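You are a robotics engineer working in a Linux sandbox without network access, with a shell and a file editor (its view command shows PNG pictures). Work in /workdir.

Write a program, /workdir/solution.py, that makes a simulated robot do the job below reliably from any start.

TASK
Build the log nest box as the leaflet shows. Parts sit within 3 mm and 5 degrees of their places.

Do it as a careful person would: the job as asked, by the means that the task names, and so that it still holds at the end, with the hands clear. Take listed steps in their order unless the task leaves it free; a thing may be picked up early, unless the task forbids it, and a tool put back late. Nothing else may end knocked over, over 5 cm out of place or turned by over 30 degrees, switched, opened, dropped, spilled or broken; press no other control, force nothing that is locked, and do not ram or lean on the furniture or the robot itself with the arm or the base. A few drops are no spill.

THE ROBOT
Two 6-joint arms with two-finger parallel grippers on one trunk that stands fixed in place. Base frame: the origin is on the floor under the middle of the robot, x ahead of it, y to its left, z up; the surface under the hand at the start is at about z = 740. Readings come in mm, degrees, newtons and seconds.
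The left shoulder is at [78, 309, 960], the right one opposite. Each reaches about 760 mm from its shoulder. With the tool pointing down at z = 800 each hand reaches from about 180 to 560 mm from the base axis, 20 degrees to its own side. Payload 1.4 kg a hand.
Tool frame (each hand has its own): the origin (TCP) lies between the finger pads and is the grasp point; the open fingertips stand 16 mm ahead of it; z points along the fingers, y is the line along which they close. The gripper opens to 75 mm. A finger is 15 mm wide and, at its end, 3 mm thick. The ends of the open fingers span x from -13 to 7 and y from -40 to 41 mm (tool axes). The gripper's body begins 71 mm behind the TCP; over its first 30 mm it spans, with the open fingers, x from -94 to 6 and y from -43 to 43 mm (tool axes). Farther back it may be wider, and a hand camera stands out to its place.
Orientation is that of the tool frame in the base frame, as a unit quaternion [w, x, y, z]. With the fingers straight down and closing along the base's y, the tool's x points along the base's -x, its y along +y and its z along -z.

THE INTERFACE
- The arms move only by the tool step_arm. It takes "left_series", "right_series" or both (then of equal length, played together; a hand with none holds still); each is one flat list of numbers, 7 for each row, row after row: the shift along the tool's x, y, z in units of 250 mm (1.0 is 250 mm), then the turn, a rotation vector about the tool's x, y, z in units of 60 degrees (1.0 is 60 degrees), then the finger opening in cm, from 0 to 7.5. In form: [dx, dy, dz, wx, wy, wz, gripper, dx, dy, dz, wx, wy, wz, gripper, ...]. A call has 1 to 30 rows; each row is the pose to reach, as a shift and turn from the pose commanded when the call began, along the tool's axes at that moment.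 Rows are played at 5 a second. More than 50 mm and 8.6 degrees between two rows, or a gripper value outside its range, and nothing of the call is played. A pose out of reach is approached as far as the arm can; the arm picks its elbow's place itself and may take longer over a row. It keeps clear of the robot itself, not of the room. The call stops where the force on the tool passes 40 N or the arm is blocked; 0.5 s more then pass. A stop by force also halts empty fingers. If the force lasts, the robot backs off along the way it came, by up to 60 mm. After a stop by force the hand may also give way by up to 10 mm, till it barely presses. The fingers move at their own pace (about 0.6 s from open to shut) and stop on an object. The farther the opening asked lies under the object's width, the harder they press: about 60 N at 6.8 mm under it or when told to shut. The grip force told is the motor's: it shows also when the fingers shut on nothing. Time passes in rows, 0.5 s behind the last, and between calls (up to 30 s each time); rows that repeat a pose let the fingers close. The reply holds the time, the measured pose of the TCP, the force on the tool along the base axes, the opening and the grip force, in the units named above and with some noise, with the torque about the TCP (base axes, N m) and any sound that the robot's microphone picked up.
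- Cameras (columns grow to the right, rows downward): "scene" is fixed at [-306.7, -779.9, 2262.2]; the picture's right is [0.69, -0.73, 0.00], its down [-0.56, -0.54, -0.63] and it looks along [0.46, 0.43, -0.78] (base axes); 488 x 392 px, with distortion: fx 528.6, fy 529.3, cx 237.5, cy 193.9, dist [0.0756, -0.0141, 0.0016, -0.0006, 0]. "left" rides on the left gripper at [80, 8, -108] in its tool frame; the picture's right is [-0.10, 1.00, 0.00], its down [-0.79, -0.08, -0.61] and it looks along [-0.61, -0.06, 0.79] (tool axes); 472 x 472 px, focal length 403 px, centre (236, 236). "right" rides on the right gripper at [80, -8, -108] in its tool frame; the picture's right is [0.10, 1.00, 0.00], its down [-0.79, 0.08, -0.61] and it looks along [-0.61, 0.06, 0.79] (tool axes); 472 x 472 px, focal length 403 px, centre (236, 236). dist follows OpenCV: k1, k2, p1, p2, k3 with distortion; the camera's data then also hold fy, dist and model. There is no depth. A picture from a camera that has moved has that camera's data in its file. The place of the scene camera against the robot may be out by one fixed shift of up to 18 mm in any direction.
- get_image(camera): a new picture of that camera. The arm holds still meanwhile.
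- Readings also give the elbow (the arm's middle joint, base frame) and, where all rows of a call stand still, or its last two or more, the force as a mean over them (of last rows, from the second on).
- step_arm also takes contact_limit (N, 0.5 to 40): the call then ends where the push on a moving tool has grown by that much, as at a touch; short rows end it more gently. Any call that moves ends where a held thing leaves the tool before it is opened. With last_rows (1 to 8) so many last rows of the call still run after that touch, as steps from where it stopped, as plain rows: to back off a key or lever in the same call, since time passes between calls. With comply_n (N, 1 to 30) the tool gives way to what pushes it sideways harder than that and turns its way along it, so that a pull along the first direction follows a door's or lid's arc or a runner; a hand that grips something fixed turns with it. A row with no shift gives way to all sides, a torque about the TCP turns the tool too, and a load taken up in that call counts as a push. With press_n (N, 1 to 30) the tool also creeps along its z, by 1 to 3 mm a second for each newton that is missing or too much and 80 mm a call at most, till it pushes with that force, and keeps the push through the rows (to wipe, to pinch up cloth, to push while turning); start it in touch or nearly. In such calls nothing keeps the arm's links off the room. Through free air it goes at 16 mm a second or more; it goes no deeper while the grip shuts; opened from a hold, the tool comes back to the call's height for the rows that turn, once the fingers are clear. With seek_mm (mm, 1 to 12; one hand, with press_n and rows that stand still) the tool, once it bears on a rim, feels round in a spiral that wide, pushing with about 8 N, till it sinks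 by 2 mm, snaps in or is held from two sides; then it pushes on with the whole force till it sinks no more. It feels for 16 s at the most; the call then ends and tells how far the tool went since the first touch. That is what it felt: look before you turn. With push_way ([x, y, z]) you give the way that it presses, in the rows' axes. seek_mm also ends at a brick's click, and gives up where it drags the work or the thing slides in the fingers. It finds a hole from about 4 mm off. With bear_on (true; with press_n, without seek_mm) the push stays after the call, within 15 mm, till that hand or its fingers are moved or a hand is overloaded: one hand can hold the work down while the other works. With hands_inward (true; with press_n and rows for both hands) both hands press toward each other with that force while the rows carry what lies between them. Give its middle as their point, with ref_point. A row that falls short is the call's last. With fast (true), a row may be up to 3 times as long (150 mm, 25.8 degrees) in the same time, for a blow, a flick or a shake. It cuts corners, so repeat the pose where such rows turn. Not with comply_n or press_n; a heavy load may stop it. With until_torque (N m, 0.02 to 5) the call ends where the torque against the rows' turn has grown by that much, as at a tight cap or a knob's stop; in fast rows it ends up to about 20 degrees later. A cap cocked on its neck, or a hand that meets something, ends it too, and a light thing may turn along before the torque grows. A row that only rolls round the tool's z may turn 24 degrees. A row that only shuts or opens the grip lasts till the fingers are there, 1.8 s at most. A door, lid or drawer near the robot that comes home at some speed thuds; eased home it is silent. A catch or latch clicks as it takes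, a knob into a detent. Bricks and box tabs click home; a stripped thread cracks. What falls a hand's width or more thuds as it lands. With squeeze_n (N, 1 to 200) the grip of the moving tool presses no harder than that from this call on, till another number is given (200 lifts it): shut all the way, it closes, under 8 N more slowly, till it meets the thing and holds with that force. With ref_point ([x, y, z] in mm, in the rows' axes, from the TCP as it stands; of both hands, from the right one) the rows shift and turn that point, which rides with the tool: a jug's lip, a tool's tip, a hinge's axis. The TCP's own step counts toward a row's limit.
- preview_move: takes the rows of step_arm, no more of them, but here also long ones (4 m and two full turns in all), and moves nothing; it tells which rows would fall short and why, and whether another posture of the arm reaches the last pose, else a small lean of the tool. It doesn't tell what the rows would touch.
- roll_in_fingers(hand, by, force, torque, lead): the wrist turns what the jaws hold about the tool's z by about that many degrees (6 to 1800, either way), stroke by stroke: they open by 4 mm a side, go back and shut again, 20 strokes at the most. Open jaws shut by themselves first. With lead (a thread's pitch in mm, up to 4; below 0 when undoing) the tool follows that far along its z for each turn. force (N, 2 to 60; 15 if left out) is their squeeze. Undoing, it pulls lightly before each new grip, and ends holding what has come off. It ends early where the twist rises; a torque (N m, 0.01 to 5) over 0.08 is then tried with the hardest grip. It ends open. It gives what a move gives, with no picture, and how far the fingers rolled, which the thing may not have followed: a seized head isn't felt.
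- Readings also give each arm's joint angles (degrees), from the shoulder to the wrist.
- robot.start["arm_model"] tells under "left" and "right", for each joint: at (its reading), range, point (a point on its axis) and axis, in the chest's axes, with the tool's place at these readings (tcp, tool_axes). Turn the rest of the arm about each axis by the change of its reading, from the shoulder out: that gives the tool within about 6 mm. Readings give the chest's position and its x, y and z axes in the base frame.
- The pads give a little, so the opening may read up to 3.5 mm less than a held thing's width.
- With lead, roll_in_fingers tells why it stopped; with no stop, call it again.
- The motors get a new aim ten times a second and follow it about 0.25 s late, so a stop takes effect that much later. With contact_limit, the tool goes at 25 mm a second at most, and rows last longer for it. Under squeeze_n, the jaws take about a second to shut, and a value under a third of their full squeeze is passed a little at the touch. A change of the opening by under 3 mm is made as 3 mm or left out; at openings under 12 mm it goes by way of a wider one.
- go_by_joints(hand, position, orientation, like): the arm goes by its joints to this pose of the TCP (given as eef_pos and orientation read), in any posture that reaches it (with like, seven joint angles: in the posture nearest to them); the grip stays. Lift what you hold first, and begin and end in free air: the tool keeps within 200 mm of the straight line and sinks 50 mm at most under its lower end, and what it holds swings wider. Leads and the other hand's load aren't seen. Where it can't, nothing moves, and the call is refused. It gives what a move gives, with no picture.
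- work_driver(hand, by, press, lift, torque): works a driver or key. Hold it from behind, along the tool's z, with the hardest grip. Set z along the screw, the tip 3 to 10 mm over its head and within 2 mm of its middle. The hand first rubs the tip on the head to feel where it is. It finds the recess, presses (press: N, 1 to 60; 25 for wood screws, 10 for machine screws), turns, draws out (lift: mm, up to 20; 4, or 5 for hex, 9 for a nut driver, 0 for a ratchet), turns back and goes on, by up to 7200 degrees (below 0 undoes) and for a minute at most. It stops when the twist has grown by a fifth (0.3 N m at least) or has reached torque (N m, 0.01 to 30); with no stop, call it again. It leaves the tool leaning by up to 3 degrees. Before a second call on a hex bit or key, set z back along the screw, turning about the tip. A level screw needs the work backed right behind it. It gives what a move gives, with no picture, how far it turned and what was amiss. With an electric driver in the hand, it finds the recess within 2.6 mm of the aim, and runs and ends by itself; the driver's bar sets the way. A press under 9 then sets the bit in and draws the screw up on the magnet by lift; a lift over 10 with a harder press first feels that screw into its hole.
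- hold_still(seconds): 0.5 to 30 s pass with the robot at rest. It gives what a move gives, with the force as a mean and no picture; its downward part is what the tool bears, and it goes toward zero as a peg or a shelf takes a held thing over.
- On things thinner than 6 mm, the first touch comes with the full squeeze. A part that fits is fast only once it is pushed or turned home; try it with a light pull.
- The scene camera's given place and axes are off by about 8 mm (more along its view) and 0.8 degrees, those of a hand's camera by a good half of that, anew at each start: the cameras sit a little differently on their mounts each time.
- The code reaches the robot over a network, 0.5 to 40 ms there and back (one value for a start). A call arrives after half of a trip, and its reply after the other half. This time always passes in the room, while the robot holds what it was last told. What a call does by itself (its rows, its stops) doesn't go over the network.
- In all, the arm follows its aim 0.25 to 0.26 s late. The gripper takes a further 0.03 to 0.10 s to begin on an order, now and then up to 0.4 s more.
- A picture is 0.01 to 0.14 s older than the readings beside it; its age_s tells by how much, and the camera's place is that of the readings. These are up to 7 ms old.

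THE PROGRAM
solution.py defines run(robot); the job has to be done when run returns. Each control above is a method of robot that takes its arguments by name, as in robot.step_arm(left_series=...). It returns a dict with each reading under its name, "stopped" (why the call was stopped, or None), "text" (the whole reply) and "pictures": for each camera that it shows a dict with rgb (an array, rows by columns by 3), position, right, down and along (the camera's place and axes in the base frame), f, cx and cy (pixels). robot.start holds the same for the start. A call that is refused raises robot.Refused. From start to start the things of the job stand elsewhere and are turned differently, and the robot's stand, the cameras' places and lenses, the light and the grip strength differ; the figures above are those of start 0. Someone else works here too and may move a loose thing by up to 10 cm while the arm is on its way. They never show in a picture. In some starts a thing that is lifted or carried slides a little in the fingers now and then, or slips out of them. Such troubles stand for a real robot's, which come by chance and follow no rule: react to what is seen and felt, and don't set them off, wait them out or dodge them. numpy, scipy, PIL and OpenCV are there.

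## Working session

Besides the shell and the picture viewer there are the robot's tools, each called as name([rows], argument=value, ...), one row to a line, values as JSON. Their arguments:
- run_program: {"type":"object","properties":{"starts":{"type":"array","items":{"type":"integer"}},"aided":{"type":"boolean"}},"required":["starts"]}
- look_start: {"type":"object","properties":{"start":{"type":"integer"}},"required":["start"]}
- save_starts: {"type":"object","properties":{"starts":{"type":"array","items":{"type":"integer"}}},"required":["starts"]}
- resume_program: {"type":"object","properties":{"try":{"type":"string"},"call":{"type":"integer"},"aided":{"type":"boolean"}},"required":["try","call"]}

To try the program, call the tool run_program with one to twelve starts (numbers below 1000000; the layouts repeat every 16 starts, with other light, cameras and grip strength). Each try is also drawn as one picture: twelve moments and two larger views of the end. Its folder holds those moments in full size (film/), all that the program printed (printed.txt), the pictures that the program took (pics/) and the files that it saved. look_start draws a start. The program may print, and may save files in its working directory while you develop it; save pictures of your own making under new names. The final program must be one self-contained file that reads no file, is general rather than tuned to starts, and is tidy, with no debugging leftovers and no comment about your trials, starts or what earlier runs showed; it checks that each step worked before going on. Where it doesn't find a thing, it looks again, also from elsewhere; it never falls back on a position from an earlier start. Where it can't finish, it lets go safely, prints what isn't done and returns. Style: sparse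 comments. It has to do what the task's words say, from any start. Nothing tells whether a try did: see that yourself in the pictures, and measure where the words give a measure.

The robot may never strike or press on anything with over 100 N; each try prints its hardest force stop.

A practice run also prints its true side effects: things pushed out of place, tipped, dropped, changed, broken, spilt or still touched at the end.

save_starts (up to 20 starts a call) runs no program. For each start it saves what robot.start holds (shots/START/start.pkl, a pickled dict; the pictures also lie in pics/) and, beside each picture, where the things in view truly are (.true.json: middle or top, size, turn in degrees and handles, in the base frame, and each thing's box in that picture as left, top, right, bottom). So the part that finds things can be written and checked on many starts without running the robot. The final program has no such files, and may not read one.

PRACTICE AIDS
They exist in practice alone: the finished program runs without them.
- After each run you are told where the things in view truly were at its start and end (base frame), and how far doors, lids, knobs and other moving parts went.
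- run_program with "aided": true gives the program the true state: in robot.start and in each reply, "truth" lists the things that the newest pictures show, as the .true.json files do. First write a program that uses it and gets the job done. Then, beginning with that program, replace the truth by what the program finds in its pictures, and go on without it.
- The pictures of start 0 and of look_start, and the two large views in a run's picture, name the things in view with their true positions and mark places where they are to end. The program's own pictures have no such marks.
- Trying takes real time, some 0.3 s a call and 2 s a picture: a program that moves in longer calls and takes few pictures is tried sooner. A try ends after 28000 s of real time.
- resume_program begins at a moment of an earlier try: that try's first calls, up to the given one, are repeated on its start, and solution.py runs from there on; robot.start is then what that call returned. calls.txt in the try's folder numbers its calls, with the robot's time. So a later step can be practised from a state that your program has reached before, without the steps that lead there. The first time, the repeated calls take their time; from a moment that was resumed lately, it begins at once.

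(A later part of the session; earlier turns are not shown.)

```bash
cd /workdir && python3 dev/sm.py runs/022* | cut -c1-420; python3 dev/tr.py runs/022* | cut -c1-250 | tail -30
```

```text
runs/022_start112 s2 <24 site [445 20] 8 now 75 [593 65 755 ]> <24 relocate long [362 30 754 ] ('left', 0, 2)> s1 <40 relocate ridge [437 50 748] ('right', 0, 2)> <44 pinch width 12.8 tilt 0 pitch 15> <73 slid floor True [449 30 755 ] -88 goal [445 20] -90 0> s2 
  78:l1l ad ad ad ad ad  | 130:l1l aD  
  145:l2l ad ad aD   | 177:s1r aD   | 193:s2r aD   | 209:l3l aD   | 225:l4l aD   | 242:s3r aD   | 258:s4r aD   | 273:l5l aD  
  289:l6l ad ad ad ad ad 
  337:l6l ad ad aad ad ad 
  392:l6l ad ad ad ad ad REL[ 2.   1.4 -0.1  1.7 -1.3  7.5] <441 ! not seated long log 6 True> 
  441:l6l ad ad ad ad ad REL[ 1.5 -0.1  6.4  1.5 -0.4  7.7] <492 ! not seated long log 6 True> 
  496:l6l ad ad ad ad ad REL[3.9 1.7 0.8 3.7 1.4 9.2] <546 ! not seated long log 6 True> <549 relocate long [448 82 829] ('left', 0, 1)> s2  | 565:l6l aD  
  580:s5r <588 resync False [-0 1 -2 1 0 0 ]> aad aad aD   | 617:s6r aD  
  633:l7! <633 relocate long [664 360 753] ('left', -15, 10)> 
  650:l7l aad aD  
  672:l8! <672 relocate long [757 243 753] ('left', 40, 17)> 
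  682:l8! <682 relocate long [758 243 753] ('left', 40, 18)>  | 698:l8l aD  
  713:pg! <713 relocate gable [741 491 772] ('left', 46, 19)> 
  738:pgl <745 resync False [ 0 -0 2 -1 0 0]> aaD  
  757:hgl ad ad aD  
  788:rlr <793 pinch width 12.6 tilt 0 pitch 21> <796 resync False [ 0 0 -2 1 -0 0 ]> aD  
  807:r1r <812 pinch width 13.6 tilt 0 pitch 45> aaD  END t=5326 cpu=148
runs/022_start116 s1 <21 site [445 40] 8 now 61 [580 37 755 ]> <21 relocate long [378 -31 754 ] ('right', 0, 2)> <35 relocate ridge [448 27 748] ('left', 0, 2)> <41 pinch width 13.0 tilt 0 pitch 15> <58 slid floor True [453 43 755 ] 89 goal [445 40] 90 0>  | 58:l1l aD  
  74:l2l ad ad aad ad ad  | 125:l2l aD   | 141:s1r aD   | 157:s2r aD   | 172:l3l aD  
  189:l4l ad ad ad ad ad 
  237:l4l aad ad aaaad aD   | 285:s3r aD   | 301:s4r aD   | 317:l5r aD  
  333:l6! <333 relocate long [629 253 753] ('left', 15, 9)> 
  350:l6l ad aD   | 370:s5r aD   | 386:s6r aD  
  401:l7! <401 relocate long [716 61 753] ('left', 40, 18)> 
  411:l7! <411 relocate long [726 264 754 ] ('left', 22, 13)> <427 stand up long 90 [676 67 749 ] [36, 36] [None, None]> <427 relocate long [676 67 749 ] []> <435 slid long False [655 75 749 ] -86 goal [648 84] -85 34> 
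  435:l7l aD  s5 <461 stand up long 90 [647 73 749 ] [36, 36] [None, None]> <461 relocate long [647 73 749 ] ('left', 0, 5)> <467 pinch width 26.6 tilt 0 pitch 39> <475 stand up long 90 [486 246 749 ] [36, 36] [0, None]> <479 pinch width 26.5 tilt 0 pitch 15> <481 hand over (([ 395, -117 , 911 ]), 43, ([-42 , 0 , 21]), 1)> <491 handed [-29 0 38] q 0 w 17>  | 498:l8r aD  
  513:pgl aD REL[ 2.4 -0.5  3.6  2.4 -0.6  1.7] 
  534:hgl ad ad aD REL[-3.4  1.1  0.2 -3.4  1.4 -0.4] 
  568:rll <573 pinch width 13.0 tilt 0 pitch 15> aD  
  585:r0! <585 relocate roof [ 682 -264 782] []> <594 slid roof True [ 508 -277 782] -67 goal [ 492 -274] -71 28> 
  594:r1r <598 pinch width 13.4 tilt 0 pitch 33> aaD  END t=3879 cpu=134
runs/022_start119 s15 <52 site [445 -40] 10 now 107 [ 628 -115 755 ]> <52 relocate long [390 -53 754 ] ('left', 0, 2)> <64 relocate long [400 144 754 ] ('left', 0, 2)> <76 relocate ridge [488 -68 748] ('right', 0, 2)> <82 pinch width 12.9 tilt 0 pitch 15> <98 slid floor True [452 -47 755 ] -91 goal [445 -40] -90 0> <98 relocate gable [742 102 772] []> 
  98:l1l aD  <114 relocate gable [741 101 772] []> <114 relocate long [577 138 754 ] ('left', 8, 7)> <115 resync False [ 0 0 -1 1 0 0]> 
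  128:l2l aD  <143 relocate gable [741 101 772] []> 
  143:s1r aD  <159 relocate gable [741 101 772] []> 
  159:s2r aD  <174 relocate gable [741 101 772] []> 
  174:l3r aD  <190 relocate gable [741 101 772] []> 
  190:l4l ad aD  <211 relocate gable [742 101 772] []> 
  211:s3r aD  <227 relocate gable [742 101 772] []> 
  227:s4r aD  <242 relocate gable [742 101 772] []> 
  242:l5l aD  <258 relocate gable [742 101 772] []> 
  258:l6l aD  <273 relocate gable [742 101 772] []> 
  273:s5r aD  <289 relocate gable [742 101 772] []> 
  289:s6r aD  <306 relocate gable [742 101 772] []> 
  306:l7! <306 relocate long [638 140 754 ] ('left', 15, 9)> 
  323:l7l aD  <338 relocate gable [742 100 772] []> 
  338:l8! <338 relocate long [696 104 753] ('left', 28, 14)> <349 locate 0 0 [ 15 -47 15 4 0 -2]> <349 stand up long 90 [651 130 749 ] [36, 36] [None, None]> <349 relocate long [651 130 749 ] []> <359 slid long False [524 169 749 ] -84 goal [531 170] -84 34> s1 <361 stand up long 90 [533 165 749 ] [36, 36] [0, None]> <365 pinch width 26.5 tilt 0 pitch 15> <367 hand over (([322, 12, 991]), -139, ([42 , 0 , 6]), -1)> <
  383:l8r aD  <398 relocate gable [743 100 772] ('left', 40, 18)> s1 s1 s1 <417 stand up gable 90 [748 83 749 ] [26, 28] [None, None]> <417 relocate gable [748 83 749 ] []> <426 slid gable False [567 141 749 ] -81 goal [598 145] -81 46> s1 <428 stand up gable 90 [705 95 749 ] [30, 29] [None, None]> <428 relocate gable [705 95 749 ] []> <436 slid gable False [595 180 749 ] -97 goal [626 176] -97 46> <438 stand up gabl
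  488:pgr aD <503 locate 0 0 [-12 -9 -11 2 -1 -1]>   | 503:hgl aD  
  521:rlr <527 pinch width 12.9 tilt 0 pitch 15> aD  
  539:r0! <539 relocate roof [ 774 -356 782] []> <547 slid roof False [ 585 -343 782] 76 goal [ 584 -341] 76 -58> s2 
  551:r0! <551 relocate roof [ 658 -347 782] []> <559 slid roof True [ 485 -332 782] -112 goal [ 469 -332] -106 -22> 
  559:r1r <563 pinch width 13.6 tilt 0 pitch 21> aaD  END t=3598 cpu=182
runs/022_start121 s11 <45 site [400 -40] 6 now 10 [449 -70 755 ]> <45 relocate ridge [ 308 -105 748] ('right', 0, 1)> <48 relocate long [418 69 754 ] ('left', 0, 1)> <61 relocate ridge [289 -79 748] ('right', 0, 1)> <66 pinch width 13.2 tilt 0 pitch 15> <84 slid floor True [405 -43 755 ] -90 goal [400 -40] -90 0> <84 relocate long [229 -69 754 ] ('right', 8, 7)> 
  97:l1r aD  <112 relocate long [605 52 754 ] ('left', 8, 8)>  | 126:l2l aD   | 141:s1r aD  
  157:s2r <157 route right h 815 spare -0> aD   | 172:l3l aD   | 188:l4l aD   | 203:s3r aD   | 219:s4r aD   | 234:l5l aD   | 250:l6l aD   | 265:s5r aD  
  281:s6! <281 relocate short [190 164 753] ('left', -28, 13)>  | 298:s6l aD   | 313:l7l aD   | 328:l8l aD  
  348:pgl s1 <359 stand up gable 90 [452 410 749 ] [26, 30] [0, None]> <363 pinch width 63.1 tilt 0 pitch 15> <365 hand over (([422, 95, 910 ]), 63, ([-50, 0, 28]), 1)> <375 handed [-26 -0 51] q 0 w 17>  | 383:pgr aD   | 399:hgl aD  
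  416:rlr <421 pinch width 12.9 tilt 0 pitch 15> aD  
  434:r1r <439 pinch width 13.6 tilt 0 pitch 15> aD  END t=2690 cpu=84
runs/022_start122 s5 <31 site [415 -60] 7 now 25 [482 -47 755 ]> <31 relocate short [ 340 -166 754 ] ('right', 0, 1)> <52 slid floor True [424 -55 755 ] -89 goal [415 -60] -90 0> <52 relocate ridge [245 152 748] ('left', 0, 1)> <56 pinch width 13.0 tilt 0 pitch 15>  | 64:l1r aD   | 80:l2r aD  
  96:s1r ad aD  <116 relocate short [651 -17 754 ] ('right', -28, 14)> 
  132:s2r ad aD   | 152:l3l aD   | 168:l4l aD   | 183:s3r aD   | 199:s4r aD   | 214:l5r aD  
  230:l6l 
  233:l6l ad ad aD REL[-0.8  2.5 -0.3 -0.8 -0.1  1.3]  | 263:s5r aD  
  279:s6r ad aD  <303 stand up long 90 [465 199 749 ] [36, 36] [0, None]> <308 pinch width 26.4 tilt 0 pitch 15> <310 hand over (([378, 106, 883]), -55, ([42, -0, 21]), 1)> <320 handed [-25 -0 40] q 0 w 17>  | 328:l7r aD  
  343:l8! <343 relocate long [600 255 754 ] ('left', 8, 6)> 
  356:l8l ad ad aD  
  386:pgl s1 s1 s1 s1 <404 stand up gable 90 [583 360 749 ] [30, 31] [0, None]> <409 pinch width 62.8 tilt 0 pitch 15> <411 hand over (([540, 156, 966]), 14, ([-50 , 0 , 27]), 1)> <420 handed [-21 -0 54] q 0 w 17>  | 427:pgr aD   | 442:hgl aD  
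  460:rll <464 pinch width 12.8 tilt 0 pitch 21> aaD  
  478:r1r <484 pinch width 13.6 tilt 0 pitch 33> aD  END t=3328 cpu=113
runs/022_start123 s5 <32 site [400 40] 5 now 55 [539 62 755 ]> <32 relocate long [312 58 754 ] ('right', 0, 1)> <45 relocate ridge [392 69 748] ('right', 0, 2)> <49 pinch width 12.9 tilt 0 pitch 15> <68 slid floor True [402 46 755 ] -89 goal [400 40] -90 0>  | 68:l1l aD  
  84:l2l <84 route left h 815 spare -0> aD   | 100:s1r aD   | 117:s2r aaD   | 134:l3l aaD   | 152:l4l aD  
  168:s3r  | 171:s3r aD  
  187:s4r aD  <202 stand up short 90 [ 440 -132 749 ] [36, 36] [0, 0]> <206 pinch width 26.6 tilt 0 pitch 21> <208 hand over (([ 453, -101, 902]), -68, ([-32 , -0 , 7]), -1)> <218 handed [-10 -0 36] q 0 w 17>  | 225:l5r aD   | 241:l6l aD   | 257:s5l aD   | 272:s6r aD  
  288:l7! <288 relocate long [624 276 753] ('left', 8, 6)>  | 301:l7l aaD  
  319:l8! <319 relocate long [692 240 753] ('left', 28, 13)> <331 locate 0 0 [13 24 -1 2 -0 2]> s1 <333 stand up long 90 [665 247 749 ] [36, 36] [None, None]> <333 relocate long [665 247 749 ] []> <343 slid long False [535 256 749 ] 77 goal [512 262] 77 28> s1 <345 stand up long 90 [545 254 749 ] [36, 36] [0, None]> <349 pinch width 26.6 tilt 0 pitch 15> <351 hand over (([ 395, -165 , 908]), -156, ([42 , 0 , 6]), -1)
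  368:l8r ad aD   | 388:pgl aD   | 406:hgl aaD  
  423:rlr <428 pinch width 12.9 tilt 0 pitch 21> aD  
  441:r1r <446 pinch width 13.7 tilt 0 pitch 39> aaD  END t=2933 cpu=107
runs/022_start124 s6 <33 site [400 -40] 7 now 135 [ 655 -103 755 ]> <33 relocate long [330 -48 754 ] ('left', 0, 2)> <48 relocate ridge [398 -82 748] ('right', 0, 2)> <53 pinch width 13.1 tilt 0 pitch 15> <62 relocate long [484 150 754 ] ('left', 0, 2)> <76 relocate long [491 -75 754 ] ('right', 0, 2)> <93 pinch width 18.6 tilt -8 pitch 15> <97 slid floor True [407 -51 755 ] -91 goal [400 -40] -90 -8>  | 97:l1r aD   
  129:s1r ad aD   | 150:s2r aD   | 165:l3l aD  
  183:l4l ad aD   | 203:s3r aD   | 219:s4r aD   | 234:l5r aD   | 249:l6l aD   | 265:s5r aD   | 282:s6r aD  
  298:l7l aaaad aaD   | 328:l8l aD  
  343:pgl s1 <354 stand up gable 90 [533 447 749 ] [29, 30] [0, None]> <358 pinch width 63.0 tilt 0 pitch 15> <360 hand over (([472 , 190, 855]), 34, ([-50 , 0 , 27]), 1)> <369 handed [-16 -0 55] q 0 w 17>  | 376:pgr aD   | 391:hgl aD  
  408:rlr <414 pinch width 12.8 tilt 0 pitch 15> aD  
  426:r0! <426 relocate roof [ 660 -336 782] []> <437 slid roof True [ 470 -327 782] -69 goal [ 470 -325] -69 15> 
  437:r1r <441 pinch width 13.4 tilt 0 pitch 15> aaD  END t=2817 cpu=82
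runs/022_start125 s2 <24 site [415 40] 5 now 27 [485 71 755 ]> <24 relocate long [325 28 754 ] ('right', 0, 1)> <49 slid floor True [423 45 755 ] -89 goal [415 40] -90 0>  | 49:l1l aD   | 65:l2l aD  
  80:s1l  | 82:s1r aD  
  98:s2r ad aaD   | 120:l3l aD   | 137:l4l aD   | 152:s3r aD   | 168:s4r aD  
  183:l5l ad aD   | 204:l6l aD  
  220:s5r <228 resync False [ 0 1 -2 1 -0 0]> aad  s1  | 242:s6r aD  
  257:l7r ad aD  
  277:l8! <277 relocate long [668 246 753] ('left', -15, 9)>  | 297:l8l aD  
  313:pgl s1 <324 stand up gable 90 [537 425 749 ] [30, 27] [0, None]> <328 pinch width 63.0 tilt 0 pitch 15> <330 hand over (([322, -76, 939]), -29, ([50 , 0 , 27]), 1)> <339 handed [53 0 22] q 0 w 17>  | 346:pgr aD   | 362:hgl aD  
  379:rll <383 pinch width 13.0 tilt 0 pitch 15> aD  
  395:r0! <395 relocate roof [ 720 -114 782] []> <404 slid roof True [ 685 -126 782] 101 goal [ 677 -126] 99 52> 
  404:r0! <404 relocate roof [ 685 -126 782] []> <412 slid roof True [ 540 -231 782] 101 goal [ 531 -236] 101 40> 
  412:r1r <416 pinch width 13.5 tilt 0 pitch 27> aaD  END t=2683 cpu=88
runs/022_start127 s3 <27 site [415 20] 8 now 58 [558 88 755 ]> <27 relocate long [355 63 754 ] ('right', 0, 2)> <39 relocate short [407 -57 754 ] ('right', 0, 2)> <51 relocate ridge [408 90 748] ('right', 0, 2)> <56 pinch width 13.0 tilt 0 pitch 15> <74 slid floor True [423 27 755 ] 91 goal [415 20] 90 0>  | 74:l1r aaD   | 92:l2l aD   | 108:s1r aD   | 124:s2r aD   | 139:l3l aD   | 156:l4l aD   | 171:s3r aaD  
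  189:s4r <194 STOP stopped in row 4 (right hand): the held thing left the tool; the comma> <194 SHORT e> <194 DROPPED short [ 451 -325 800]> s2 
  200:s4r aaad ad ad aad ad  | 255:s4r aD   | 270:l5l aaaaD  
  294:l6! <294 relocate long [612 328 753] ('left', 8, 6)>  | 308:l6l aD   | 324:s5r aD   | 340:s6r aD  
  355:l7! <355 relocate long [719 323 753] ('left', 34, 15)> 
  366:l7! <366 relocate long [721 113 753] ('left', 40, 17)> 
  376:l7! <376 relocate long [725 113 753] ('left', -40, 18)> <385 pinch width 25.2 tilt -40 pitch 8> <386 STOP stopped in row 4 (left hand): the held thing left the tool; the comman> <386 SHORT e> <386 DROPPED long [710 109 799]> s4 <396 stand up long 90 [691 318 749 ] [36, 36] [None, None]> <396 relocate long [691 318 749 ] []> <407 slid long False [607 315 749 ] -84 goal [615 317] -83 34> 
  407:l7! <407 relocate long [742 97 754 ] ('left', -46, 19)> <416 pinch width 0.0 tilt -46 pitch 15> 
  419:l7! <419 relocate long [763 87 754 ] []> <419 relocate long [763 87 754 ] []> <419 relocate roof [ 654 -132 782] ('right', 0, 2)> 
  425:l7! <425 relocate long [767 87 754 ] []> <425 relocate long [767 87 754 ] []> <425 relocate roof [ 654 -132 782] ('right', 0, 2)> <430 pinch width 13.5 tilt 0 pitch 33> 
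  438:l7! <438 relocate long [768 87 754 ] []> <438 relocate long [768 87 754 ] []> 
  438:l7! <438 relocate long [768 87 754 ] []> <438 relocate long [768 87 754 ] []> 
  438:l7! <438 relocate long [768 87 754 ] []> <438 relocate long [768 87 754 ] []> 
  438:l7! <438 relocate long [768 87 754 ] []> <438 relocate long [768 87 754 ] []> 
  438:l7! <438 relocate long [768 87 754 ] []> <438 relocate long [768 87 754 ] []> 
  438:l7! <438 relocate long [768 87 754 ] []> <438 relocate long [768 87 754 ] []> 
  438:l7! <438 relocate long [768 87 754 ] []> <438 relocate long [768 87 754 ] []> 
  438:l7! <438 relocate long [768 87 754 ] []> <438 relocate long [768 87 754 ] []> 
  438:l7! <438 relocate long [768 87 754 ] []> <438 relocate long [768 87 754 ] []> 
  438:l7! <438 relocate long [768 87 754 ] []> <438 relocate long [768 87 754 ] []> 
  438:l7! <438 relocate long [768 87 754 ] []> <438 relocate long [768 87 754 ] []> END t=2382 cpu=92
runs/022_start128 s4 <30 site [445 20] 8 now 75 [595 64 755 ]> <30 relocate long [364 30 754 ] ('left', 0, 2)> <43 relocate ridge [438 50 748] ('right', 0, 2)> <48 pinch width 12.9 tilt 0 pitch 15> <65 slid floor True [455 25 755 ] -89 goal [445 20] -90 0>  | 65:l1l aD   | 81:l2l aD  
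  96:s1r  | 99:s1r aD   | 114:s2r aD   | 129:l3l aD   | 145:l4l aD   | 160:s3r aD   | 176:s4r aD   | 191:l5l aaD   | 209:l6l aD   | 224:s5r aD   | 240:s6r aD  
  256:l7! <256 relocate long [661 360 753] ('left', -15, 10)> <262 resync False [ 0 0 -1 1 0 0]>  | 279:l7l aD  
  294:l8! <294 relocate long [755 243 753] ('left', 40, 17)> 
  304:l8! <304 relocate long [759 245 753] ('left', 40, 18)> <313 pinch width 25.2 tilt 40 pitch 21>  | 321:l8l aD  
  336:pg! <336 relocate gable [737 491 772] ('left', 46, 19)> 
  361:pgl aD REL[-0.2  0.2 -0.1 -0.2  0.1  2.4]  | 376:hgl aD  
  392:rlr <397 pinch width 12.9 tilt 0 pitch 21> aD  
  409:r1r <410 resync False [-0 -0 1 -1 -0 -0 ]> 
  416:r0! <416 relocate roof [ 717 -253 782] []> 
  421:r0! <421 relocate roof [ 717 -253 782] []> <427 pinch width 13.5 tilt 0 pitch 27> <431 slid roof True [ 525 -269 782] -166 goal [ 527 -266] -165 0> 
  431:r1r <435 pinch width 13.5 tilt 0 pitch 27> aaD  END t=2536 cpu=67
runs/022_start135 s15 <57 site [445 -40] 10 now 107 [ 628 -115 755 ]> <57 relocate long [390 -53 754 ] ('left', 0, 2)> <70 relocate long [400 144 754 ] ('left', 0, 1)> <84 relocate ridge [489 -68 748] ('right', 0, 2)> <89 pinch width 12.8 tilt 0 pitch 15> <106 slid floor True [456 -50 755 ] -91 goal [445 -40] -90 0> <116 slid floor True [449 -43 755 ] -90 goal [445 -40] -90 0> <116 relocate gable [743 102 772] []> 
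  116:l1l aaD  <133 relocate gable [743 101 772] []> <133 relocate long [578 138 753] ('left', 8, 6)> 
  145:l2l aD  <160 relocate gable [743 101 772] []> 
  160:s1r aD  <176 relocate gable [743 101 772] []> 
  176:s2r ad aad aD  <208 relocate gable [743 101 772] []> 
  208:l3r aD  <225 relocate gable [743 101 772] []> 
  225:l4l aD  <241 relocate gable [743 100 772] []> 
  241:s3r aD  <257 relocate gable [744 101 772] []> 
  257:s4r aD  <272 relocate gable [744 100 772] []> 
  272:l5l aaD  <290 relocate gable [744 100 772] []> 
  290:l6l aD  <306 relocate gable [744 100 772] []> 
  306:s5r aD  <323 relocate gable [744 100 772] []> 
  323:s6r aD  <340 relocate gable [744 100 772] []> 
  340:l7! <340 relocate long [639 140 753] ('left', 15, 9)> 
  358:l7l ad aD  <378 relocate gable [744 100 772] []> 
  378:l8! <378 relocate long [697 103 753] ('left', 28, 15)> <387 locate 0 0 [18 0 6 -0 4 -0]> <387 locate 0 0 [21 4 6 -0 4 -0]> <387 locate 0 0 [20 -6 -0 -5 4 -5]> s2 <391 stand up long 90 [684 102 749 ] [36, 36] [None, None]> <391 relocate long [684 102 749 ] []> <399 slid long False [624 151 749 ] 86 goal [598 157] 86 46> s1 <402 stand up long 90 [615 151 749 ] [36, 36] [None, None]> <402 relocate long [615 151 74
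  456:pg! <456 relocate gable [745 100 772] ('left', 40, 18)> s1 s1 s1 s1 s1 <482 stand up gable 90 [750 78 749 ] [27, 31] [None, None]> <482 relocate gable [750 78 749 ] []> <491 slid gable False [572 135 749 ] -85 goal [601 139] -85 46> s1 s1 <499 stand up gable 90 [740 82 749 ] [27, 30] [None, None]> <499 relocate gable [740 82 749 ] []> <507 slid gable False [655 111 749 ] -84 goal [687 113] -84 46> s1 s1 s1 <515
  628:pgr aD REL[ 4.3  0.1 -3.3  4.3  0.9  0.7] 
  645:hgl <647 resync False [-0 0 -2 0 -0 0 ]> <657 resync False [-0 1 -1 1 0 -0]> aD  
  667:rlr <672 pinch width 12.8 tilt 0 pitch 15> ad aD  s1 
  692:r0! <692 relocate roof [ 775 -356 782] []> <702 slid roof True [ 599 -339 782] -107 goal [ 585 -341] -103 -58> 
  702:r0! <702 relocate roof [ 599 -339 782] []> <708 pinch width 16.0 tilt -8 pitch 15> <712 slid roof True [ 467 -329 782] -107 goal [ 459 -328] -107 -8> 
  712:r1r <717 pinch width 13.4 tilt 0 pitch 21> aaD  END t=4543 cpu=265
runs/022_start143 s7 <36 site [415 40] 7 now 58 [558 88 755 ]> <36 relocate long [355 64 754 ] ('right', 0, 2)> <50 relocate short [407 -57 754 ] ('right', 0, 2)> <62 relocate ridge [407 91 748] ('right', 0, 2)> <66 pinch width 13.0 tilt 0 pitch 15> <83 slid floor True [423 45 755 ] -88 goal [415 40] -90 0>  | 83:l1r aD   | 99:l2l aD   | 115:s1r aD  
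  131:s2r ad aD  
  151:l3l ad aD   | 172:l4l aD   | 187:s3r aD   | 203:s4r aD   | 218:l5l aD  
  234:l6! <234 relocate long [611 330 753] ('left', 8, 6)>  | 246:l6l aD   | 261:s5r aaD   | 279:s6r aD  
  294:l7! <294 relocate long [717 325 754 ] ('left', 34, 15)> 
  304:l7! <304 relocate long [720 115 753] ('left', 40, 17)> 
  313:l7! <313 relocate long [715 325 754 ] ('left', -34, 15)>  | 330:l7l aD  
  345:l8! <345 relocate long [719 116 753] ('left', 34, 17)>  | 361:l8l aD   | 376:pgl aD   | 394:hgl aD  
  410:rlr <416 pinch width 13.0 tilt 0 pitch 21> aD  
  429:r1r <435 pinch width 13.6 tilt 0 pitch 33> aaD  END t=2670 cpu=68
above 333 med [ 0.5 -0.1 18.6  0.5 -0.2 18.6] sd [1.8 1.6 2.8 1.8 1.6 2.8]
felt 210 med [0.2 0.1 0.4 0.2 0.  0.4] sd [0.9 0.9 0.6 0.9 0.9 0.6]
down 211 med [0.1 0.1 0.6 0.1 0.  0.7] sd [0.6 0.5 0.4 0.6 0.4 0.5]
released 213 med [0.  0.  0.1 0.  0.  0.1] sd [0.6 0.4 0.6 0.6 0.4 1. ]
in hand 287 med [-0.1  0.   0.   0.   0.   0. ] sd [1.1 0.2 1.1 0.5 0.4 0.3]
at grasp 436 med [-0.1 -0.1  1.   0.1  0.1  0. ] sd [1.5 2.2 1.6 0.3 0.2 0.2]
022_start112 x  0.0  0.0  0.0  0.0 -0.5  0.0  0.5  0.0  nan  nan | y  0.0  0.0  0.0  0.0  0.0  0.0  0.0  0.5  nan  nan | z -0 -0 nan nan | max 1.2 yaw 1 tilt 0 16
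022_start116 x  0.0  0.0  0.0 -1.0 -1.0 -1.0 -0.5 -0.0  nan  nan | y  0.0  0.0 -1.0 -0.5  0.0  0.5  1.0  0.1  nan  nan | z -0 -0 nan nan | max 1.5 yaw 1 tilt 180 15
022_start119 x -0.5  0.0 -0.5 -0.5 -0.5 -1.0 -0.5 -1.0  nan  nan | y  1.0  0.5  0.5  0.5  0.0  0.0  0.0  1.9  nan  nan | z -0 -0 nan nan | max 2.2 yaw 1 tilt 180 15
022_start121 x  0.0  0.0 -0.5  0.0  0.5  0.0  0.5 -0.0  nan  nan | y  0.0  0.0  0.0  1.0  1.0  1.0  0.0  0.8  nan  nan | z -0 -0 nan nan | max 1.4 yaw 0 tilt 0 15
022_start122 x -0.5 -1.0 -1.0 -1.0 -0.5  0.0  0.0 -0.0  nan  nan | y  0.0  0.0  0.0  0.0  0.0  0.5  1.0  1.1  nan  nan | z -0 -0 nan nan | max 1.2 yaw 0 tilt 0 15
022_start123 x -0.5 -1.0 -1.0 -1.0 -1.0 -1.0 -1.0 -1.0  nan  nan | y  0.0 -0.5  0.0 -0.5  0.0  0.0  0.5  1.1  nan  nan | z -0 -0 nan nan | max 1.5 yaw 0 tilt 0 15
022_start124 x -0.5 -1.0 -1.0 -1.0 -0.5 -1.0 -1.0 -1.0  nan  nan | y  1.0  0.5  0.0  0.0  0.0  0.0 -1.0 -0.2  nan  nan | z -0 -0 nan nan | max 1.6 yaw 1 tilt 0 15
022_start125 x -0.5 -0.5 -0.5 -1.0 -0.5  0.0 -0.5 -1.0  nan  nan | y  0.0  0.0 -1.0 -0.5  0.0  0.5  0.0 -0.1  nan  nan | z -0 -0 nan nan | max 1.5 yaw 1 tilt 0 15
022_start127 x  0.5  0.0  0.0 -1.0  0.0  0.0  1.0  nan  nan  nan | y  0.0  0.5  1.0  0.5  1.0  1.0  2.0  nan  nan  nan | z 7 nan nan nan | max 7.7 yaw 1 tilt 1 14
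022_start128 x -0.5 -1.0 -1.0 -1.0 -1.0 -1.0 -1.0 -1.0  nan  nan | y  0.0  0.0  0.0 -0.5  0.0 -0.5 -1.0 -0.9  nan  nan | z -0 -0 nan nan | max 1.9 yaw 1 tilt 0 15
022_start135 x -0.5 -1.0 -0.5  0.0 -0.5  0.0  0.0 -0.5  nan  nan | y  0.0  0.0  0.0  0.5  0.0  0.0  0.0 -1.0  nan  nan | z -0 0 nan nan | max 1.5 yaw 0 tilt 180 16
022_start143 x -0.5  0.0 -0.5 -1.0 -1.0 -1.0 -1.0 -0.0  nan  nan | y  0.0  0.0  0.0  0.0  0.0  0.5  1.0  1.2  nan  nan | z -0 -0 nan nan | max 2.1 yaw 1 tilt 0 15
mean [[-0.3 -0.5 -0.5 -0.7 -0.5 -0.5 -0.3 -0.5  nan  nan]
 [ 0.2  0.1 -0.   0.   0.2  0.3  0.3  0.4  nan  nan]
 [ 0.   0.1  0.2  0.3 -0.5 -0.4  0.2 -0.4  nan  nan]]
```

```bash
cd /workdir && grep -n "INJECT\|slid\|stand up\|relocate\|GiveUp\|STOPPED\|DROPPED\| ! \|---" runs/022_start127/notes.txt | tail -70 | cut -c1-200
```

```text
95:156 --- long log 4 plans 2 ('left', array([471.7, 324.2, 754. ]), 0.6)
107:171 --- short log 3 plans 4 ('right', array([ 441. , -264.4,  754. ]), 0.9)
122:189 --- short log 4 plans 3 ('right', array([ 461.3, -323.3,  754. ]), 0.6)
128:194 STOPPED stopped in row 4 (right hand): the held thing left the tool; the commanded pose is now the measured one 
129:194 DROPPED short [ 451.5 -325.4  800.3]
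133:200 --- short log 4 plans 3 ('right', array([ 448.8, -325.3,  754. ]), 0.6)
171:255 --- short log 4 plans 3 ('right', array([ 434.5, -166.8,  754. ]), 0.6)
183:270 --- long log 5 plans 1 ('left', array([351.6, 350.7, 754. ]), 0.5)
200:294 --- long log 6 plans 0
201:294 relocate long [612.9 328.8 753.9] ('left', 8, 6.7)
209:308 --- long log 6 plans 1 ('left', array([484.7, 275.2, 754. ]), 0.6)
222:324 --- short log 5 plans 2 ('right', array([ 427.4, -408.9,  753.9]), 1.3)
234:340 --- short log 6 plans 1 ('right', array([ 436.7, -523.8,  754. ]), 0.6)
246:355 --- long log 7 plans 0
247:355 relocate long [719.2 323.1 753.9] ('left', 34, 15.5)
251:360 INJECT push long [719.1 323.1 753.9]
253:366 --- long log 7 plans 0
254:366 relocate long [721.  113.7 753.9] ('left', 40, 17.6)
258:370 INJECT push long [720.9 113.7 753.9]
260:376 --- long log 7 plans 0
261:376 relocate long [725.4 113.3 753.8] ('left', -40, 18.1)
267:386 STOPPED stopped in row 4 (left hand): the held thing left the tool; the commanded pose is now the measured one 
268:386 DROPPED long [710.5 109.8 799.7]
274:396 stand up long 90 [691.3 318.9 749. ] [36, 36] [None, None]
275:396 relocate long [691.3 318.9 749. ] []
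279:407 slid long False [607.3 315.9 749. ] -84.15282657783501 goal [615.3 317.7] -83.87436123270315 34
281:407 --- long log 7 plans 0
282:407 relocate long [742.1  97.9 754. ] ('left', -46, 19.7)
287:419 --- long log 7 plans 0
288:419 relocate long [763.4  87.3 754. ] []
289:419 relocate long [763.4  87.3 754. ] []
290:419 relocate roof [ 654.7 -132.1  782.4] ('right', 0, 2.2)
295:425 --- long log 7 plans 0
296:425 relocate long [767.8  87.4 754. ] []
297:425 relocate long [767.8  87.4 754. ] []
298:425 relocate roof [ 654.5 -132.1  782.4] ('right', 0, 2.3)
307:438 --- long log 7 plans 0
308:438 relocate long [768.2  87.1 754. ] []
309:438 relocate long [768.2  87.1 754. ] []
311:438 --- long log 7 plans 0
312:438 relocate long [768.2  87.1 754. ] []
313:438 relocate long [768.2  87.1 754. ] []
315:438 --- long log 7 plans 0
316:438 relocate long [768.2  87.1 754. ] []
317:438 relocate long [768.2  87.1 754. ] []
319:438 --- long log 7 plans 0
320:438 relocate long [768.2  87.1 754. ] []
321:438 relocate long [768.2  87.1 754. ] []
323:438 --- long log 7 plans 0
324:438 relocate long [768.2  87.1 754. ] []
325:438 relocate long [768.2  87.1 754. ] []
327:438 --- long log 7 plans 0
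328:438 relocate long [768.2  87.1 754. ] []
329:438 relocate long [768.2  87.1 754. ] []
331:438 --- long log 7 plans 0
332:438 relocate long [768.2  87.1 754. ] []
333:438 relocate long [768.2  87.1 754. ] []
335:438 --- long log 7 plans 0
336:438 relocate long [768.2  87.1 754. ] []
337:438 relocate long [768.2  87.1 754. ] []
339:438 --- long log 7 plans 0
340:438 relocate long [768.2  87.1 754. ] []
341:438 relocate long [768.2  87.1 754. ] []
343:438 --- long log 7 plans 0
344:438 relocate long [768.2  87.1 754. ] []
345:438 relocate long [768.2  87.1 754. ] []
347:438 --- long log 7 plans 0
348:438 relocate long [768.2  87.1 754. ] []
349:438 relocate long [768.2  87.1 754. ] []
351:438 GiveUp: the long log 7 could not be seated 
```

```bash
cd /workdir && cat src/e_plan.py
```

```text
# ---------------------------------------------------------------- planning

class Seat:
    """Where a part belongs, in the floor's frame, and the seats that carry it."""

    def __init__(self, name, kind, local, below=(), holed=None):
        self.name, self.kind, self.local, self.below, self.holed = name, kind, local, below, holed
        self.part, self.attempts, self.misses, self.checks = None, 0, 0, 1


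def make_seats(front):
    """The leaflet's steps. front is the sign of the floor's y at the entrance."""
    seats, lengthwise = [], turn("z", 90)
    for k in range(4):
        below = seats[-2:]
        seats += [Seat(f"long log {2 * k + i + 1}", "long", shift(s * SHORT_NOTCH, 0, 16 + 27.8 * k) @ lengthwise, below)
                  for i, s in enumerate((1, -1))]
        kind, below = "short" if k < 3 else "gable", seats[-2:]
        seats += [Seat(f"short log {2 * k + i + 1}" if k < 3 else ("plain gable", "holed gable")[i], kind,
                       shift(0, s * LONG_NOTCH, 29.9 + 27.8 * k), below, s == front if k == 3 else None)
                  for i, s in enumerate((-front, front))]
    return seats + [Seat("ridge log", "ridge", shift(z=157.9) @ lengthwise, seats[-2:]),
                    Seat("roof", "roof", shift(z=127.2) @ lengthwise, seats[-2:])]


PRESS_SINK = 26  # how far shut fingers bear down on top of a part to drag it


class Grasps:
    """Ways to take a kind of part, upright or rolled over: tool poses in the part's frame, cheapest first."""

    # heights of the fingertips and of the part's top there, its width, the opening, offsets along the part, most tilt
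    # of a pinch; tilted more, the shut fingers hook over its far edge or press on it
    SIZES = {("long", 0): (4, 24, 18, 36, (-14, -28, -42), 46), ("long", 90): (3, 14, 28, 44, (-14, -34, 28, -80), 15),
             ("short", 0): (4, 24, 18, 36, (-12, -24, -32), 46), ("short", 90): (3, 14, 28, 44, (-14, -32, 26, -70), 15),
             ("gable", 0): (29, 63, 18, 40, (-20, -30, -50, 50), 46), ("gable", 90): (3, 18, 64.3, 75, (-12, 6), 0),
             ("ridge", 0): (2.5, 14, 14, 33, (-14, -28, -40), 34), ("ridge", 90): (2.5, 11, 17.6, 35, (-14, -36, 30, -80), 15),
             ("ridge", 180): (2.5, 14, 14, 33, (-14, -36, 30, -80), 34),
             ("roof", 0): (66, 85, 14, 32, (-6, -18, -45, -80), 15), ("floor", 0): (18.5, 30, 18, 40, (0, -16, -32), 28)}

    def __init__(self, kind, roll):
        tips, top, self.width, opening, offsets, most = self.SIZES[kind, roll]
        rows = []

        def lowest(m, gap):
            return apply(m, box((-6.2, 6.2), (-gap / 2 - 3, gap / 2 + 3), (16.2,)))[:, 2].min()

        def tool(pitch, tilt):
            lean, far, steep = turn("x", tilt) @ turn("y", -pitch) @ DOWN, np.sign(tilt), abs(tilt)
            if tilt == 0:
                return shift(z=tips - lowest(lean, opening)) @ lean, opening
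            if steep > most:
                hook = shift(0, far * self.width / 2, top) @ lean @ shift(0, far * 14, 8)
                return shift(z=max(0, tips + 1 - lowest(hook, 0))) @ hook, 0
            sink, shy = (0.55, 0.25) if kind == "gable" else (0.125, -0.125)  # a gable must meet the upper finger first
            low, aside = tips - 1 - steep * sink, self.width / 2 + 6 + steep * shy
            gap = (aside + self.width / 2) * np.cos(steep * RAD) + (top - max(low, 0) - 3) * np.sin(steep * RAD) + 8
            near_tip = apply(lean, np.array([0, -far * gap / 2, 16]))
            return shift(0, -far * aside - near_tip[1], low - lowest(lean, gap)) @ lean, gap

        for pitch, tilt in itertools.product((-10, 0, 8, 15, 21, 27, 33, 39, 45),
                                             (0, *np.outer((8, 15, *range(22, 65, 6)), (1, -1)).ravel())):
            (leaning, gap), level = tool(pitch, tilt), tool(pitch, 0)[0]
            pressing = pose(leaning[:3, :3]) @ shift(z=-14)
            pressing = shift(z=top + 4 - lowest(pressing, 0)) @ pressing
            for lane, facing, offset in itertools.product((-LONG_NOTCH, LONG_NOTCH) if kind == "floor" else (0,), (0, 180), offsets):
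                cost = abs(pitch - 17) / 14 + 2 * (pitch > 40) + abs(offsets[0] - offset) / 22 + abs(tilt) / 3 + 3 * (tilt != 0)
                lower = 18 * (kind == "gable" and abs(offset) > 40)
                place = inv(resting(kind, roll)) @ shift(0, lane, -lower) @ turn("z", facing) @ shift(offset)
                lifts = gap > 0 and (kind != "roof" or (offset > -20 and tilt == 0))
                if tilt == 0 or not lower:
                    rows.append((cost + lower / 4, place @ leaning, place @ level, gap, tilt, lifts, 12 if roll else 5))
                if tilt == 0 and kind in ("long", "short", "ridge"):
                    rows.append((cost + 3, place @ level, place @ level, self.width + 8, 0, lifts, 0))
                if roll and abs(tilt) > 45:
                    rows.append((cost + 8, place @ pressing, place @ level, 0, tilt, False, PRESS_SINK))
        rows.sort(key=lambda r: r[0])
        self.cost, self.tool, self.carrying, self.opening, self.tilt, self.lifts, self.sink = map(np.array, zip(*rows))
        self.level = self.lifts & (self.tilt == 0)


GRASPS = {key: Grasps(*key) for key in Grasps.SIZES}
HALF_TURN = turn("z", 180)
TWINS = {"long": resting("long", 180), "short": resting("short", 180), "gable": HALF_TURN, "ridge": HALF_TURN}
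HOVER = {"long": 36, "short": 36, "gable": 36, "ridge": 43, "roof": 40}
BACK_OFF = {"long": 52, "short": 52, "gable": 58, "ridge": 45, "roof": 45, "floor": 50}


class Plan:
    """One hand takes one part with one grasp and brings it to a goal pose."""

    def __init__(self, hand, part, grasps, index):
        self.hand, self.part, self.cost, self.goal = hand, part, grasps.cost[index], None
        self.tool, self.opening, self.tilt = grasps.tool[index], grasps.opening[index], grasps.tilt[index]
        self.carrying, self.width, self.sink = grasps.carrying[index], grasps.width, grasps.sink[index]


def clearance(points, bodies, margins=0):
    """Least distance from points to (shape, pose) bodies, beyond each point's margin, up to 60 mm."""
    points, margins, least = points.reshape(-1, 3), np.broadcast_to(margins, points.shape[:-1]).ravel(), 60.0
    for shape, m in bodies:
        near = norm(points - apply(m, shape.centre)) < norm(shape.size) / 2 + 60
        if near.any():
            least = min(least, (shape.distance(apply(inv(m), points[near])) - margins[near]).min())
    return least


def clear_of_trunk(side, tools):
    """Whether the wrist and the camera keep off the plate that carries the arms."""
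    wrist, camera = (tools[..., :3, :] @ [x, 0, z, 1] for x, z in ((-44, -100), (90, -115)))
    return ((wrist[..., 0] > np.interp(wrist[..., 2], (890, 950, 1000), (244, 230, 150))) & (tools[..., 1, 3] * side > -170) &
            (camera[..., 0] > np.interp(camera[..., 2], (875, 900), (186, 90))) &
            ((norm((camera - axis_of(side))[..., :2]) > 128) | (camera[..., 2] > 1030)))


class Planner:
    def __init__(self, world, hands):
        self.world, self.hands = world, hands
        self.daring = 0  # grows while parts lie too close together for any grasp

    def obstacles(self, *ignored):
        return [(p.shape, p.pose) for p in self.world.parts if p not in ignored and not isinstance(p.parent, Hand)]

    @staticmethod
    def reaches(hand, tools, room):
        """Which of many nearby tool poses a hand reaches, allowing for its error about there."""
        raw = inverse(hand.side, tools)
        fine = joint_room(raw) > -12
        sample = raw[fine.argmax()] if fine.any() else hand.joints
        tools = forward(hand.side, sample) @ inv(hand.pose_at(sample)) @ tools
        return (joint_room(inverse(hand.side, tools)) > room - 4) & clear_of_trunk(hand.side, tools)

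    def can_work(self, hand, tool, away, opening, bodies, room, daring=0):
        """Whether a hand can come to a pose from a pose farther away without touching anything."""
        ends = np.array([hand.solve(tool), hand.solve(away)])
        if (joint_room(ends) < [room, 2]).any() or not all(clear_of_trunk(hand.side, forward(hand.side, q)) for q in ends):
            return False
        points, elbow, wrist = swept([away, *between(away, tool, 18)], hand_points(opening)), *chain(hand.side, ends[0])[2:4]
        body = points[:, -len(BODY_POINTS):]
        return (clearance(points, bodies) > 2.5 + 7 * abs(tool[2, 1]) - daring and clearance(body, bodies) > 9 and
                clearance(np.linspace(elbow[:3, 3], wrist[:3, 3], 9), bodies) > 55 and
                body[..., 2].min() > TABLE + 10 and self.world.clear_of_leaflet(body, 0).all())

    def takes(self, hand, part, bodies=None, at=None, allowed=True):
        """Plans for taking a part, cheapest first."""
        grasps, built = part.grasps, isinstance(part.parent, Part) and at is None
        for other, tool in part.shunned if at is None else ():
            allowed = allowed & ((other is not hand) | (np.abs(grasps.tool - tool)[:, :3] * [1, 1, 1, 0.01] > 0.13).any((1, 2)))
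        at = part.pose if at is None else at
        bodies = self.obstacles(part) if bodies is None else bodies
        if built:
            bodies = [b for b in bodies if norm(apply(inv(b[1]), part.middle)[:2]) > 12]
        options = np.flatnonzero(self.reaches(hand, at @ grasps.tool, 5) & allowed)
        for i in np.r_[options[:40], options[40::max(1, len(options) // 40)]]:
            tool = at @ grasps.tool[i]
            away = shift(z=BACK_OFF[part.kind]) @ tool if built else tool @ shift(z=-BACK_OFF[part.kind])
            if self.can_work(hand, tool, away, grasps.opening[i], bodies, 5, self.daring):
                yield Plan(hand, part, grasps, i)

    def can_seat(self, hand, kind, tool, bodies, room):
        return self.can_work(hand, tool, shift(z=HOVER[kind]) @ tool, GRASPS[kind, 0].width + 12, bodies, room)

    def seating_grasps(self, hand, kind, goal, bodies, room):
        """The grasps with which a hand can put a part at a goal pose, either way round."""
        grasps = GRASPS[kind, 0]
        fine = np.zeros(len(grasps.cost), bool)
        for end in (goal, goal @ HALF_TURN):
            for i in np.flatnonzero(grasps.level & self.reaches(hand, end @ grasps.tool, room) & (grasps.cost < 4))[:16]:
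                fine[i] |= self.can_seat(hand, kind, end @ grasps.tool[i], bodies, room)
        return fine

    def transfer(self, part, goal, bodies):
        """The cheapest plan that brings a part straight to a goal pose, or to that pose turned half round."""
        best, grasps = None, part.grasps
        for hand, end in itertools.product(self.hands, (goal, goal @ HALF_TURN)):
            allowed = grasps.level & self.reaches(hand, end @ grasps.tool, 6)
            for plan in self.takes(hand, part, allowed=allowed) if allowed.any() else ():
                if self.can_seat(hand, part.kind, end @ plan.tool, bodies, 6):
                    plan.goal, plan.cost = end, plan.cost + abs(hand.solve(end @ plan.tool)[5]) / 90
                    best = plan if best is None or plan.cost < best.cost else best
                    break
        return best

    def meeting(self, giver, part, hold, margin):
        """How a fallen part, held with the tool at a pose in its frame, can pass to the other hand a quarter turn round.

        Gives that hand's plan, whose goal is the pose where they meet, and the half turn that the part is counted with.
        """
        taker, grasps, bodies = giver.other, GRASPS[part.kind, part.roll - 90], self.obstacles(part)
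        angles = RNG.uniform((-180, -60, -35), (180, 60, 35), (6000, 3))
        tools = poses_of(Rotation.from_euler("ZXY", angles, degrees=True), RNG.uniform((300, -190, 880), (540, 190, 1010), (6000, 3))) @ DOWN
        room = joint_room(inverse(giver.side, tools))
        fine = (room > 12) & clear_of_trunk(giver.side, tools) & (np.abs(angles[:, 1]) > 25)
        tools, room, options = tools[fine], room[fine], []
        crowding = sum(np.exp(-norm(tools[:, :2, 3] - m[:2, 3]) / 120) * 6 for shape, m in bodies if shape is SHAPES["floor"])
        for twin, i in itertools.product((np.eye(4), TWINS[part.kind]), np.flatnonzero(grasps.level & (grasps.opening > grasps.width + 10))):
            others = tools @ (inv(hold) @ twin @ grasps.tool[i])
            least = np.minimum(room, joint_room(inverse(taker.side, others))) if len(tools) else room
            apart = ((tools - others) @ [-44, 0, -166, 1])[:, 1] * giver.side
            cost = np.where((least > 12) & (apart > 130) & clear_of_trunk(taker.side, others), crowding - np.minimum(least, 30) / 4, np.inf)
            options += [(cost[k] + grasps.cost[i], k, i, twin) for k in np.argsort(cost)[:2] if cost[k] < np.inf]
        for _, k, i, twin in sorted(options, key=lambda option: option[0]):
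            at, plan = tools[k] @ inv(hold), Plan(taker, part, grasps, i)
            plan.tool = twin @ plan.tool
            other, back = at @ plan.tool, shift(z=-BACK_OFF[part.kind])
            if all(clearance(swept([a, *between(a, a @ back, 18)], hand_points(opening)), hand_bodies(b, width)) > margin for a, opening, b, width in (
                    (other, plan.opening, tools[k], part.grasps.width), (tools[k], part.grasps.width + 14, other, plan.width))):
                if (clearance(apply(at, part.shape.skin), bodies) > 30 and self.can_work(taker, other, other @ back, plan.opening, bodies, 8)
                        and self.can_work(giver, tools[k], tools[k] @ back, 75, bodies, 8)):
                    plan.goal = at
                    return plan, twin

    def giving_grasps(self, hand, part):
        """The grasps of a fallen part from which a hand can pass it on."""
        grasps, fine = part.grasps, np.zeros(len(part.grasps.cost), bool)
        for i in np.flatnonzero(grasps.level & (grasps.cost < 3)):
            fine[i] = self.meeting(hand, part, grasps.tool[i], 10) is not None
        return fine

    def room_round(self, part, poses, keep_out=()):
        """Distance from a part, at each of some poses on the table, to the nearest other thing or edge."""
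        world, size = self.world, np.abs(part.rest[:3, :3]) @ part.shape.size
        room = depth_in((world.inland > 0) & (opened(world.foreign > 0, 2, 2) == 0) & ~world.footprints([*self.obstacles(part), *keep_out]))
        lanes = (0,) if size[1] < 30 else np.linspace(-1, 1, 5) * (size[1] / 2 - 9)
        points = apply(inv(part.rest), box(np.linspace(-1, 1, 7) * (size[0] / 2 - 6), lanes, (0,)))
        return room[world.cell_of(swept(poses, points))].min(1)

    def spots(self, part, keep_out=()):
        """Free places on the table for a part, as poses, and the room round each."""
        xy = self.world.cells[(self.world.inland > 25) & (self.world.cells[..., 0] < 650)]
        poses = np.tile([on_table(0, 0, yaw) @ part.rest for yaw in range(0, 360, 15)], (len(xy), 1, 1))
        poses[:, :2, 3] += np.repeat(xy, 24, 0)
        room = self.room_round(part, poses, keep_out)
        return poses[room > 21], room[room > 21]

    def parking(self, part, holds, wish, keep_out):
        """The best (cost, pose) on the table for a part, for each (hand, tool pose in the part's frame) that holds it."""
        (spots, room), bodies = self.spots(part, keep_out), self.obstacles(part)
        promising = wish.promising(spots) if wish else np.ones(len(spots), bool)
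        for hand, tool in holds:
            q, radius = inverse(hand.side, spots @ tool), norm(spots[:, :2, 3] - axis_of(hand.side)[:2])
            cost = (norm(spots[:, :3, 3] - part.middle) / 400 + np.abs(radius - 370) / 150 + 2 * np.exp((21 - room) / 14) +
                    np.abs(q[:, 5]) / 70 + RNG.random(len(q)) * 0.3)
            order = np.flatnonzero((joint_room(q) > 8) & promising & clear_of_trunk(hand.side, spots @ tool))
            order = order[np.argsort(cost[order])][np.unique(np.geomspace(1, len(order), 40).astype(int)) - 1] if len(order) else []
            yield next(((cost[k], spots[k]) for k in order if self.can_work(
                hand, spots[k] @ tool, spots[k] @ tool @ shift(z=-55), min(part.grasps.width + 18, 75), bodies, 5)
                and (wish is None or wish.holds(spots[k]))), None)

    def place_for(self, hand, wish, keep_out):
        """A place for the held part, and its pose against that place when let go: level if possible, else on one end."""
        part = hand.held
        for angle, terms in itertools.product((0, 5, -5, 14, -14, 28, -28), ((wish, keep_out), (None, keep_out), (None, ()))):
            m = turn("y", angle) @ part.rest
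            lean = inv(part.rest) @ shift(z=-apply(m, part.shape.corners)[:, 2].min()) @ m
            found = next(self.parking(part, [(hand, lean @ inv(part.local))], *terms))
            if found:
                return found[1], lean
        return None, None

    def route(self, hand, goal):
        """A joint path to a goal that keeps the hand, and what it holds, clear of everything."""
        points = hand_points(max(hand.opening, hand.grip))[::2]
        if hand.held:
            points = np.vstack([points, apply(hand.held.local, hand.held.shape.skin)])
        bodies, best = self.obstacles(), None
        if not hand.other.parked:
            bodies += hand_bodies(hand.other.pose, hand.other.opening) + [(p.shape, p.pose) for p in [hand.other.held] if p]
        errors = [hand.error(q, np.zeros(6)) for q in (hand.joints, goal)]

        def room_at(poses, margins=0):
            cloud = swept(poses, points)
            return min(clearance(cloud, bodies, margins), (cloud[..., 2] - margins).min() - TABLE + 4)

        at_ends = [(m[:3, 3], room_at([m]) - 2) for m in (hand.pose, hand.pose_at(goal))]
        for height, swing in [(h, None) for h in (0, 815, 850, 885, 920, 955, 985, 1010)] + list(itertools.product((1035, 1070), (None, 0, 1))):
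            up, down = [hand.joints, *self.raised(hand, hand.joints, height)], [goal, *self.raised(hand, goal, height)]
            ends = up[-1], down[-1]
            stops = up + ([] if swing is None else [np.r_[ends[swing][0], ends[1 - swing][1:]]]) + down[::-1]
            qs = np.vstack([np.linspace(a, b, int(np.abs(a - b).max() / 2.5) + 2) for a, b in zip(stops, stops[1:])])
            share = np.abs(qs - qs[0]).sum(1) / (np.abs(qs - qs[0]).sum(1) + np.abs(qs - goal).sum(1) + 1e-9)
            poses = np.array([forward(hand.side, q) @ errors[int(s > 0.5)] for q, s in zip(qs, share)])
            wanted = np.min([room + 0.08 * norm(poses[:, :3, 3] - end) for end, room in at_ends], 0)
            spare = room_at(poses, np.minimum(wanted, 27)[:, None])
            if best is None or spare > best[0] + 1:
                best = (spare, stops[1:])
            if spare >= 0:
                break
        note('route', hand.name, 'h', height, 'spare %.0f' % best[0]) if best[0] < 0 else 0  #D
        return best[1]

    @staticmethod
    def raised(hand, q, height):
        """Joint stops that lift the tool to a height, drawing it in where the reach demands."""
        tool, stops = hand.pose_at(q), []
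        while tool[2, 3] < height - 3:
            rise, inward = min(35, height - tool[2, 3]), (axis_of(hand.side) - tool[:3, 3])[:2]
            for draw, lean in itertools.product((0, 12, 25, 45), (0, 8, -8)):
                higher = shift(*inward / norm(inward) * draw, rise) @ tool @ turn("y", lean)
                q = hand.solve(higher)
                if joint_room(q) > 0:
                    break
            else:
                break
            tool = higher
            stops.append(q)
        return stops


class Wish:
    """That a part should lie where a hand can take it, past some bodies, with one of the grasps marked for that hand."""

    def __init__(self, planner, part, grasps, bodies):
        self.planner, self.part, self.grasps, self.bodies = planner, part, grasps, bodies

    def promising(self, spots):
        fine = np.zeros(len(spots), bool)
        for hand, allowed in self.grasps.items():
            for tool in self.part.grasps.tool[allowed][:4]:
                fine |= joint_room(inverse(hand.side, spots @ tool)) > 10
        return fine

    def holds(self, at):
        return any(next(self.planner.takes(hand, self.part, self.bodies, at, allowed), None) for hand, allowed in self.grasps.items())
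```

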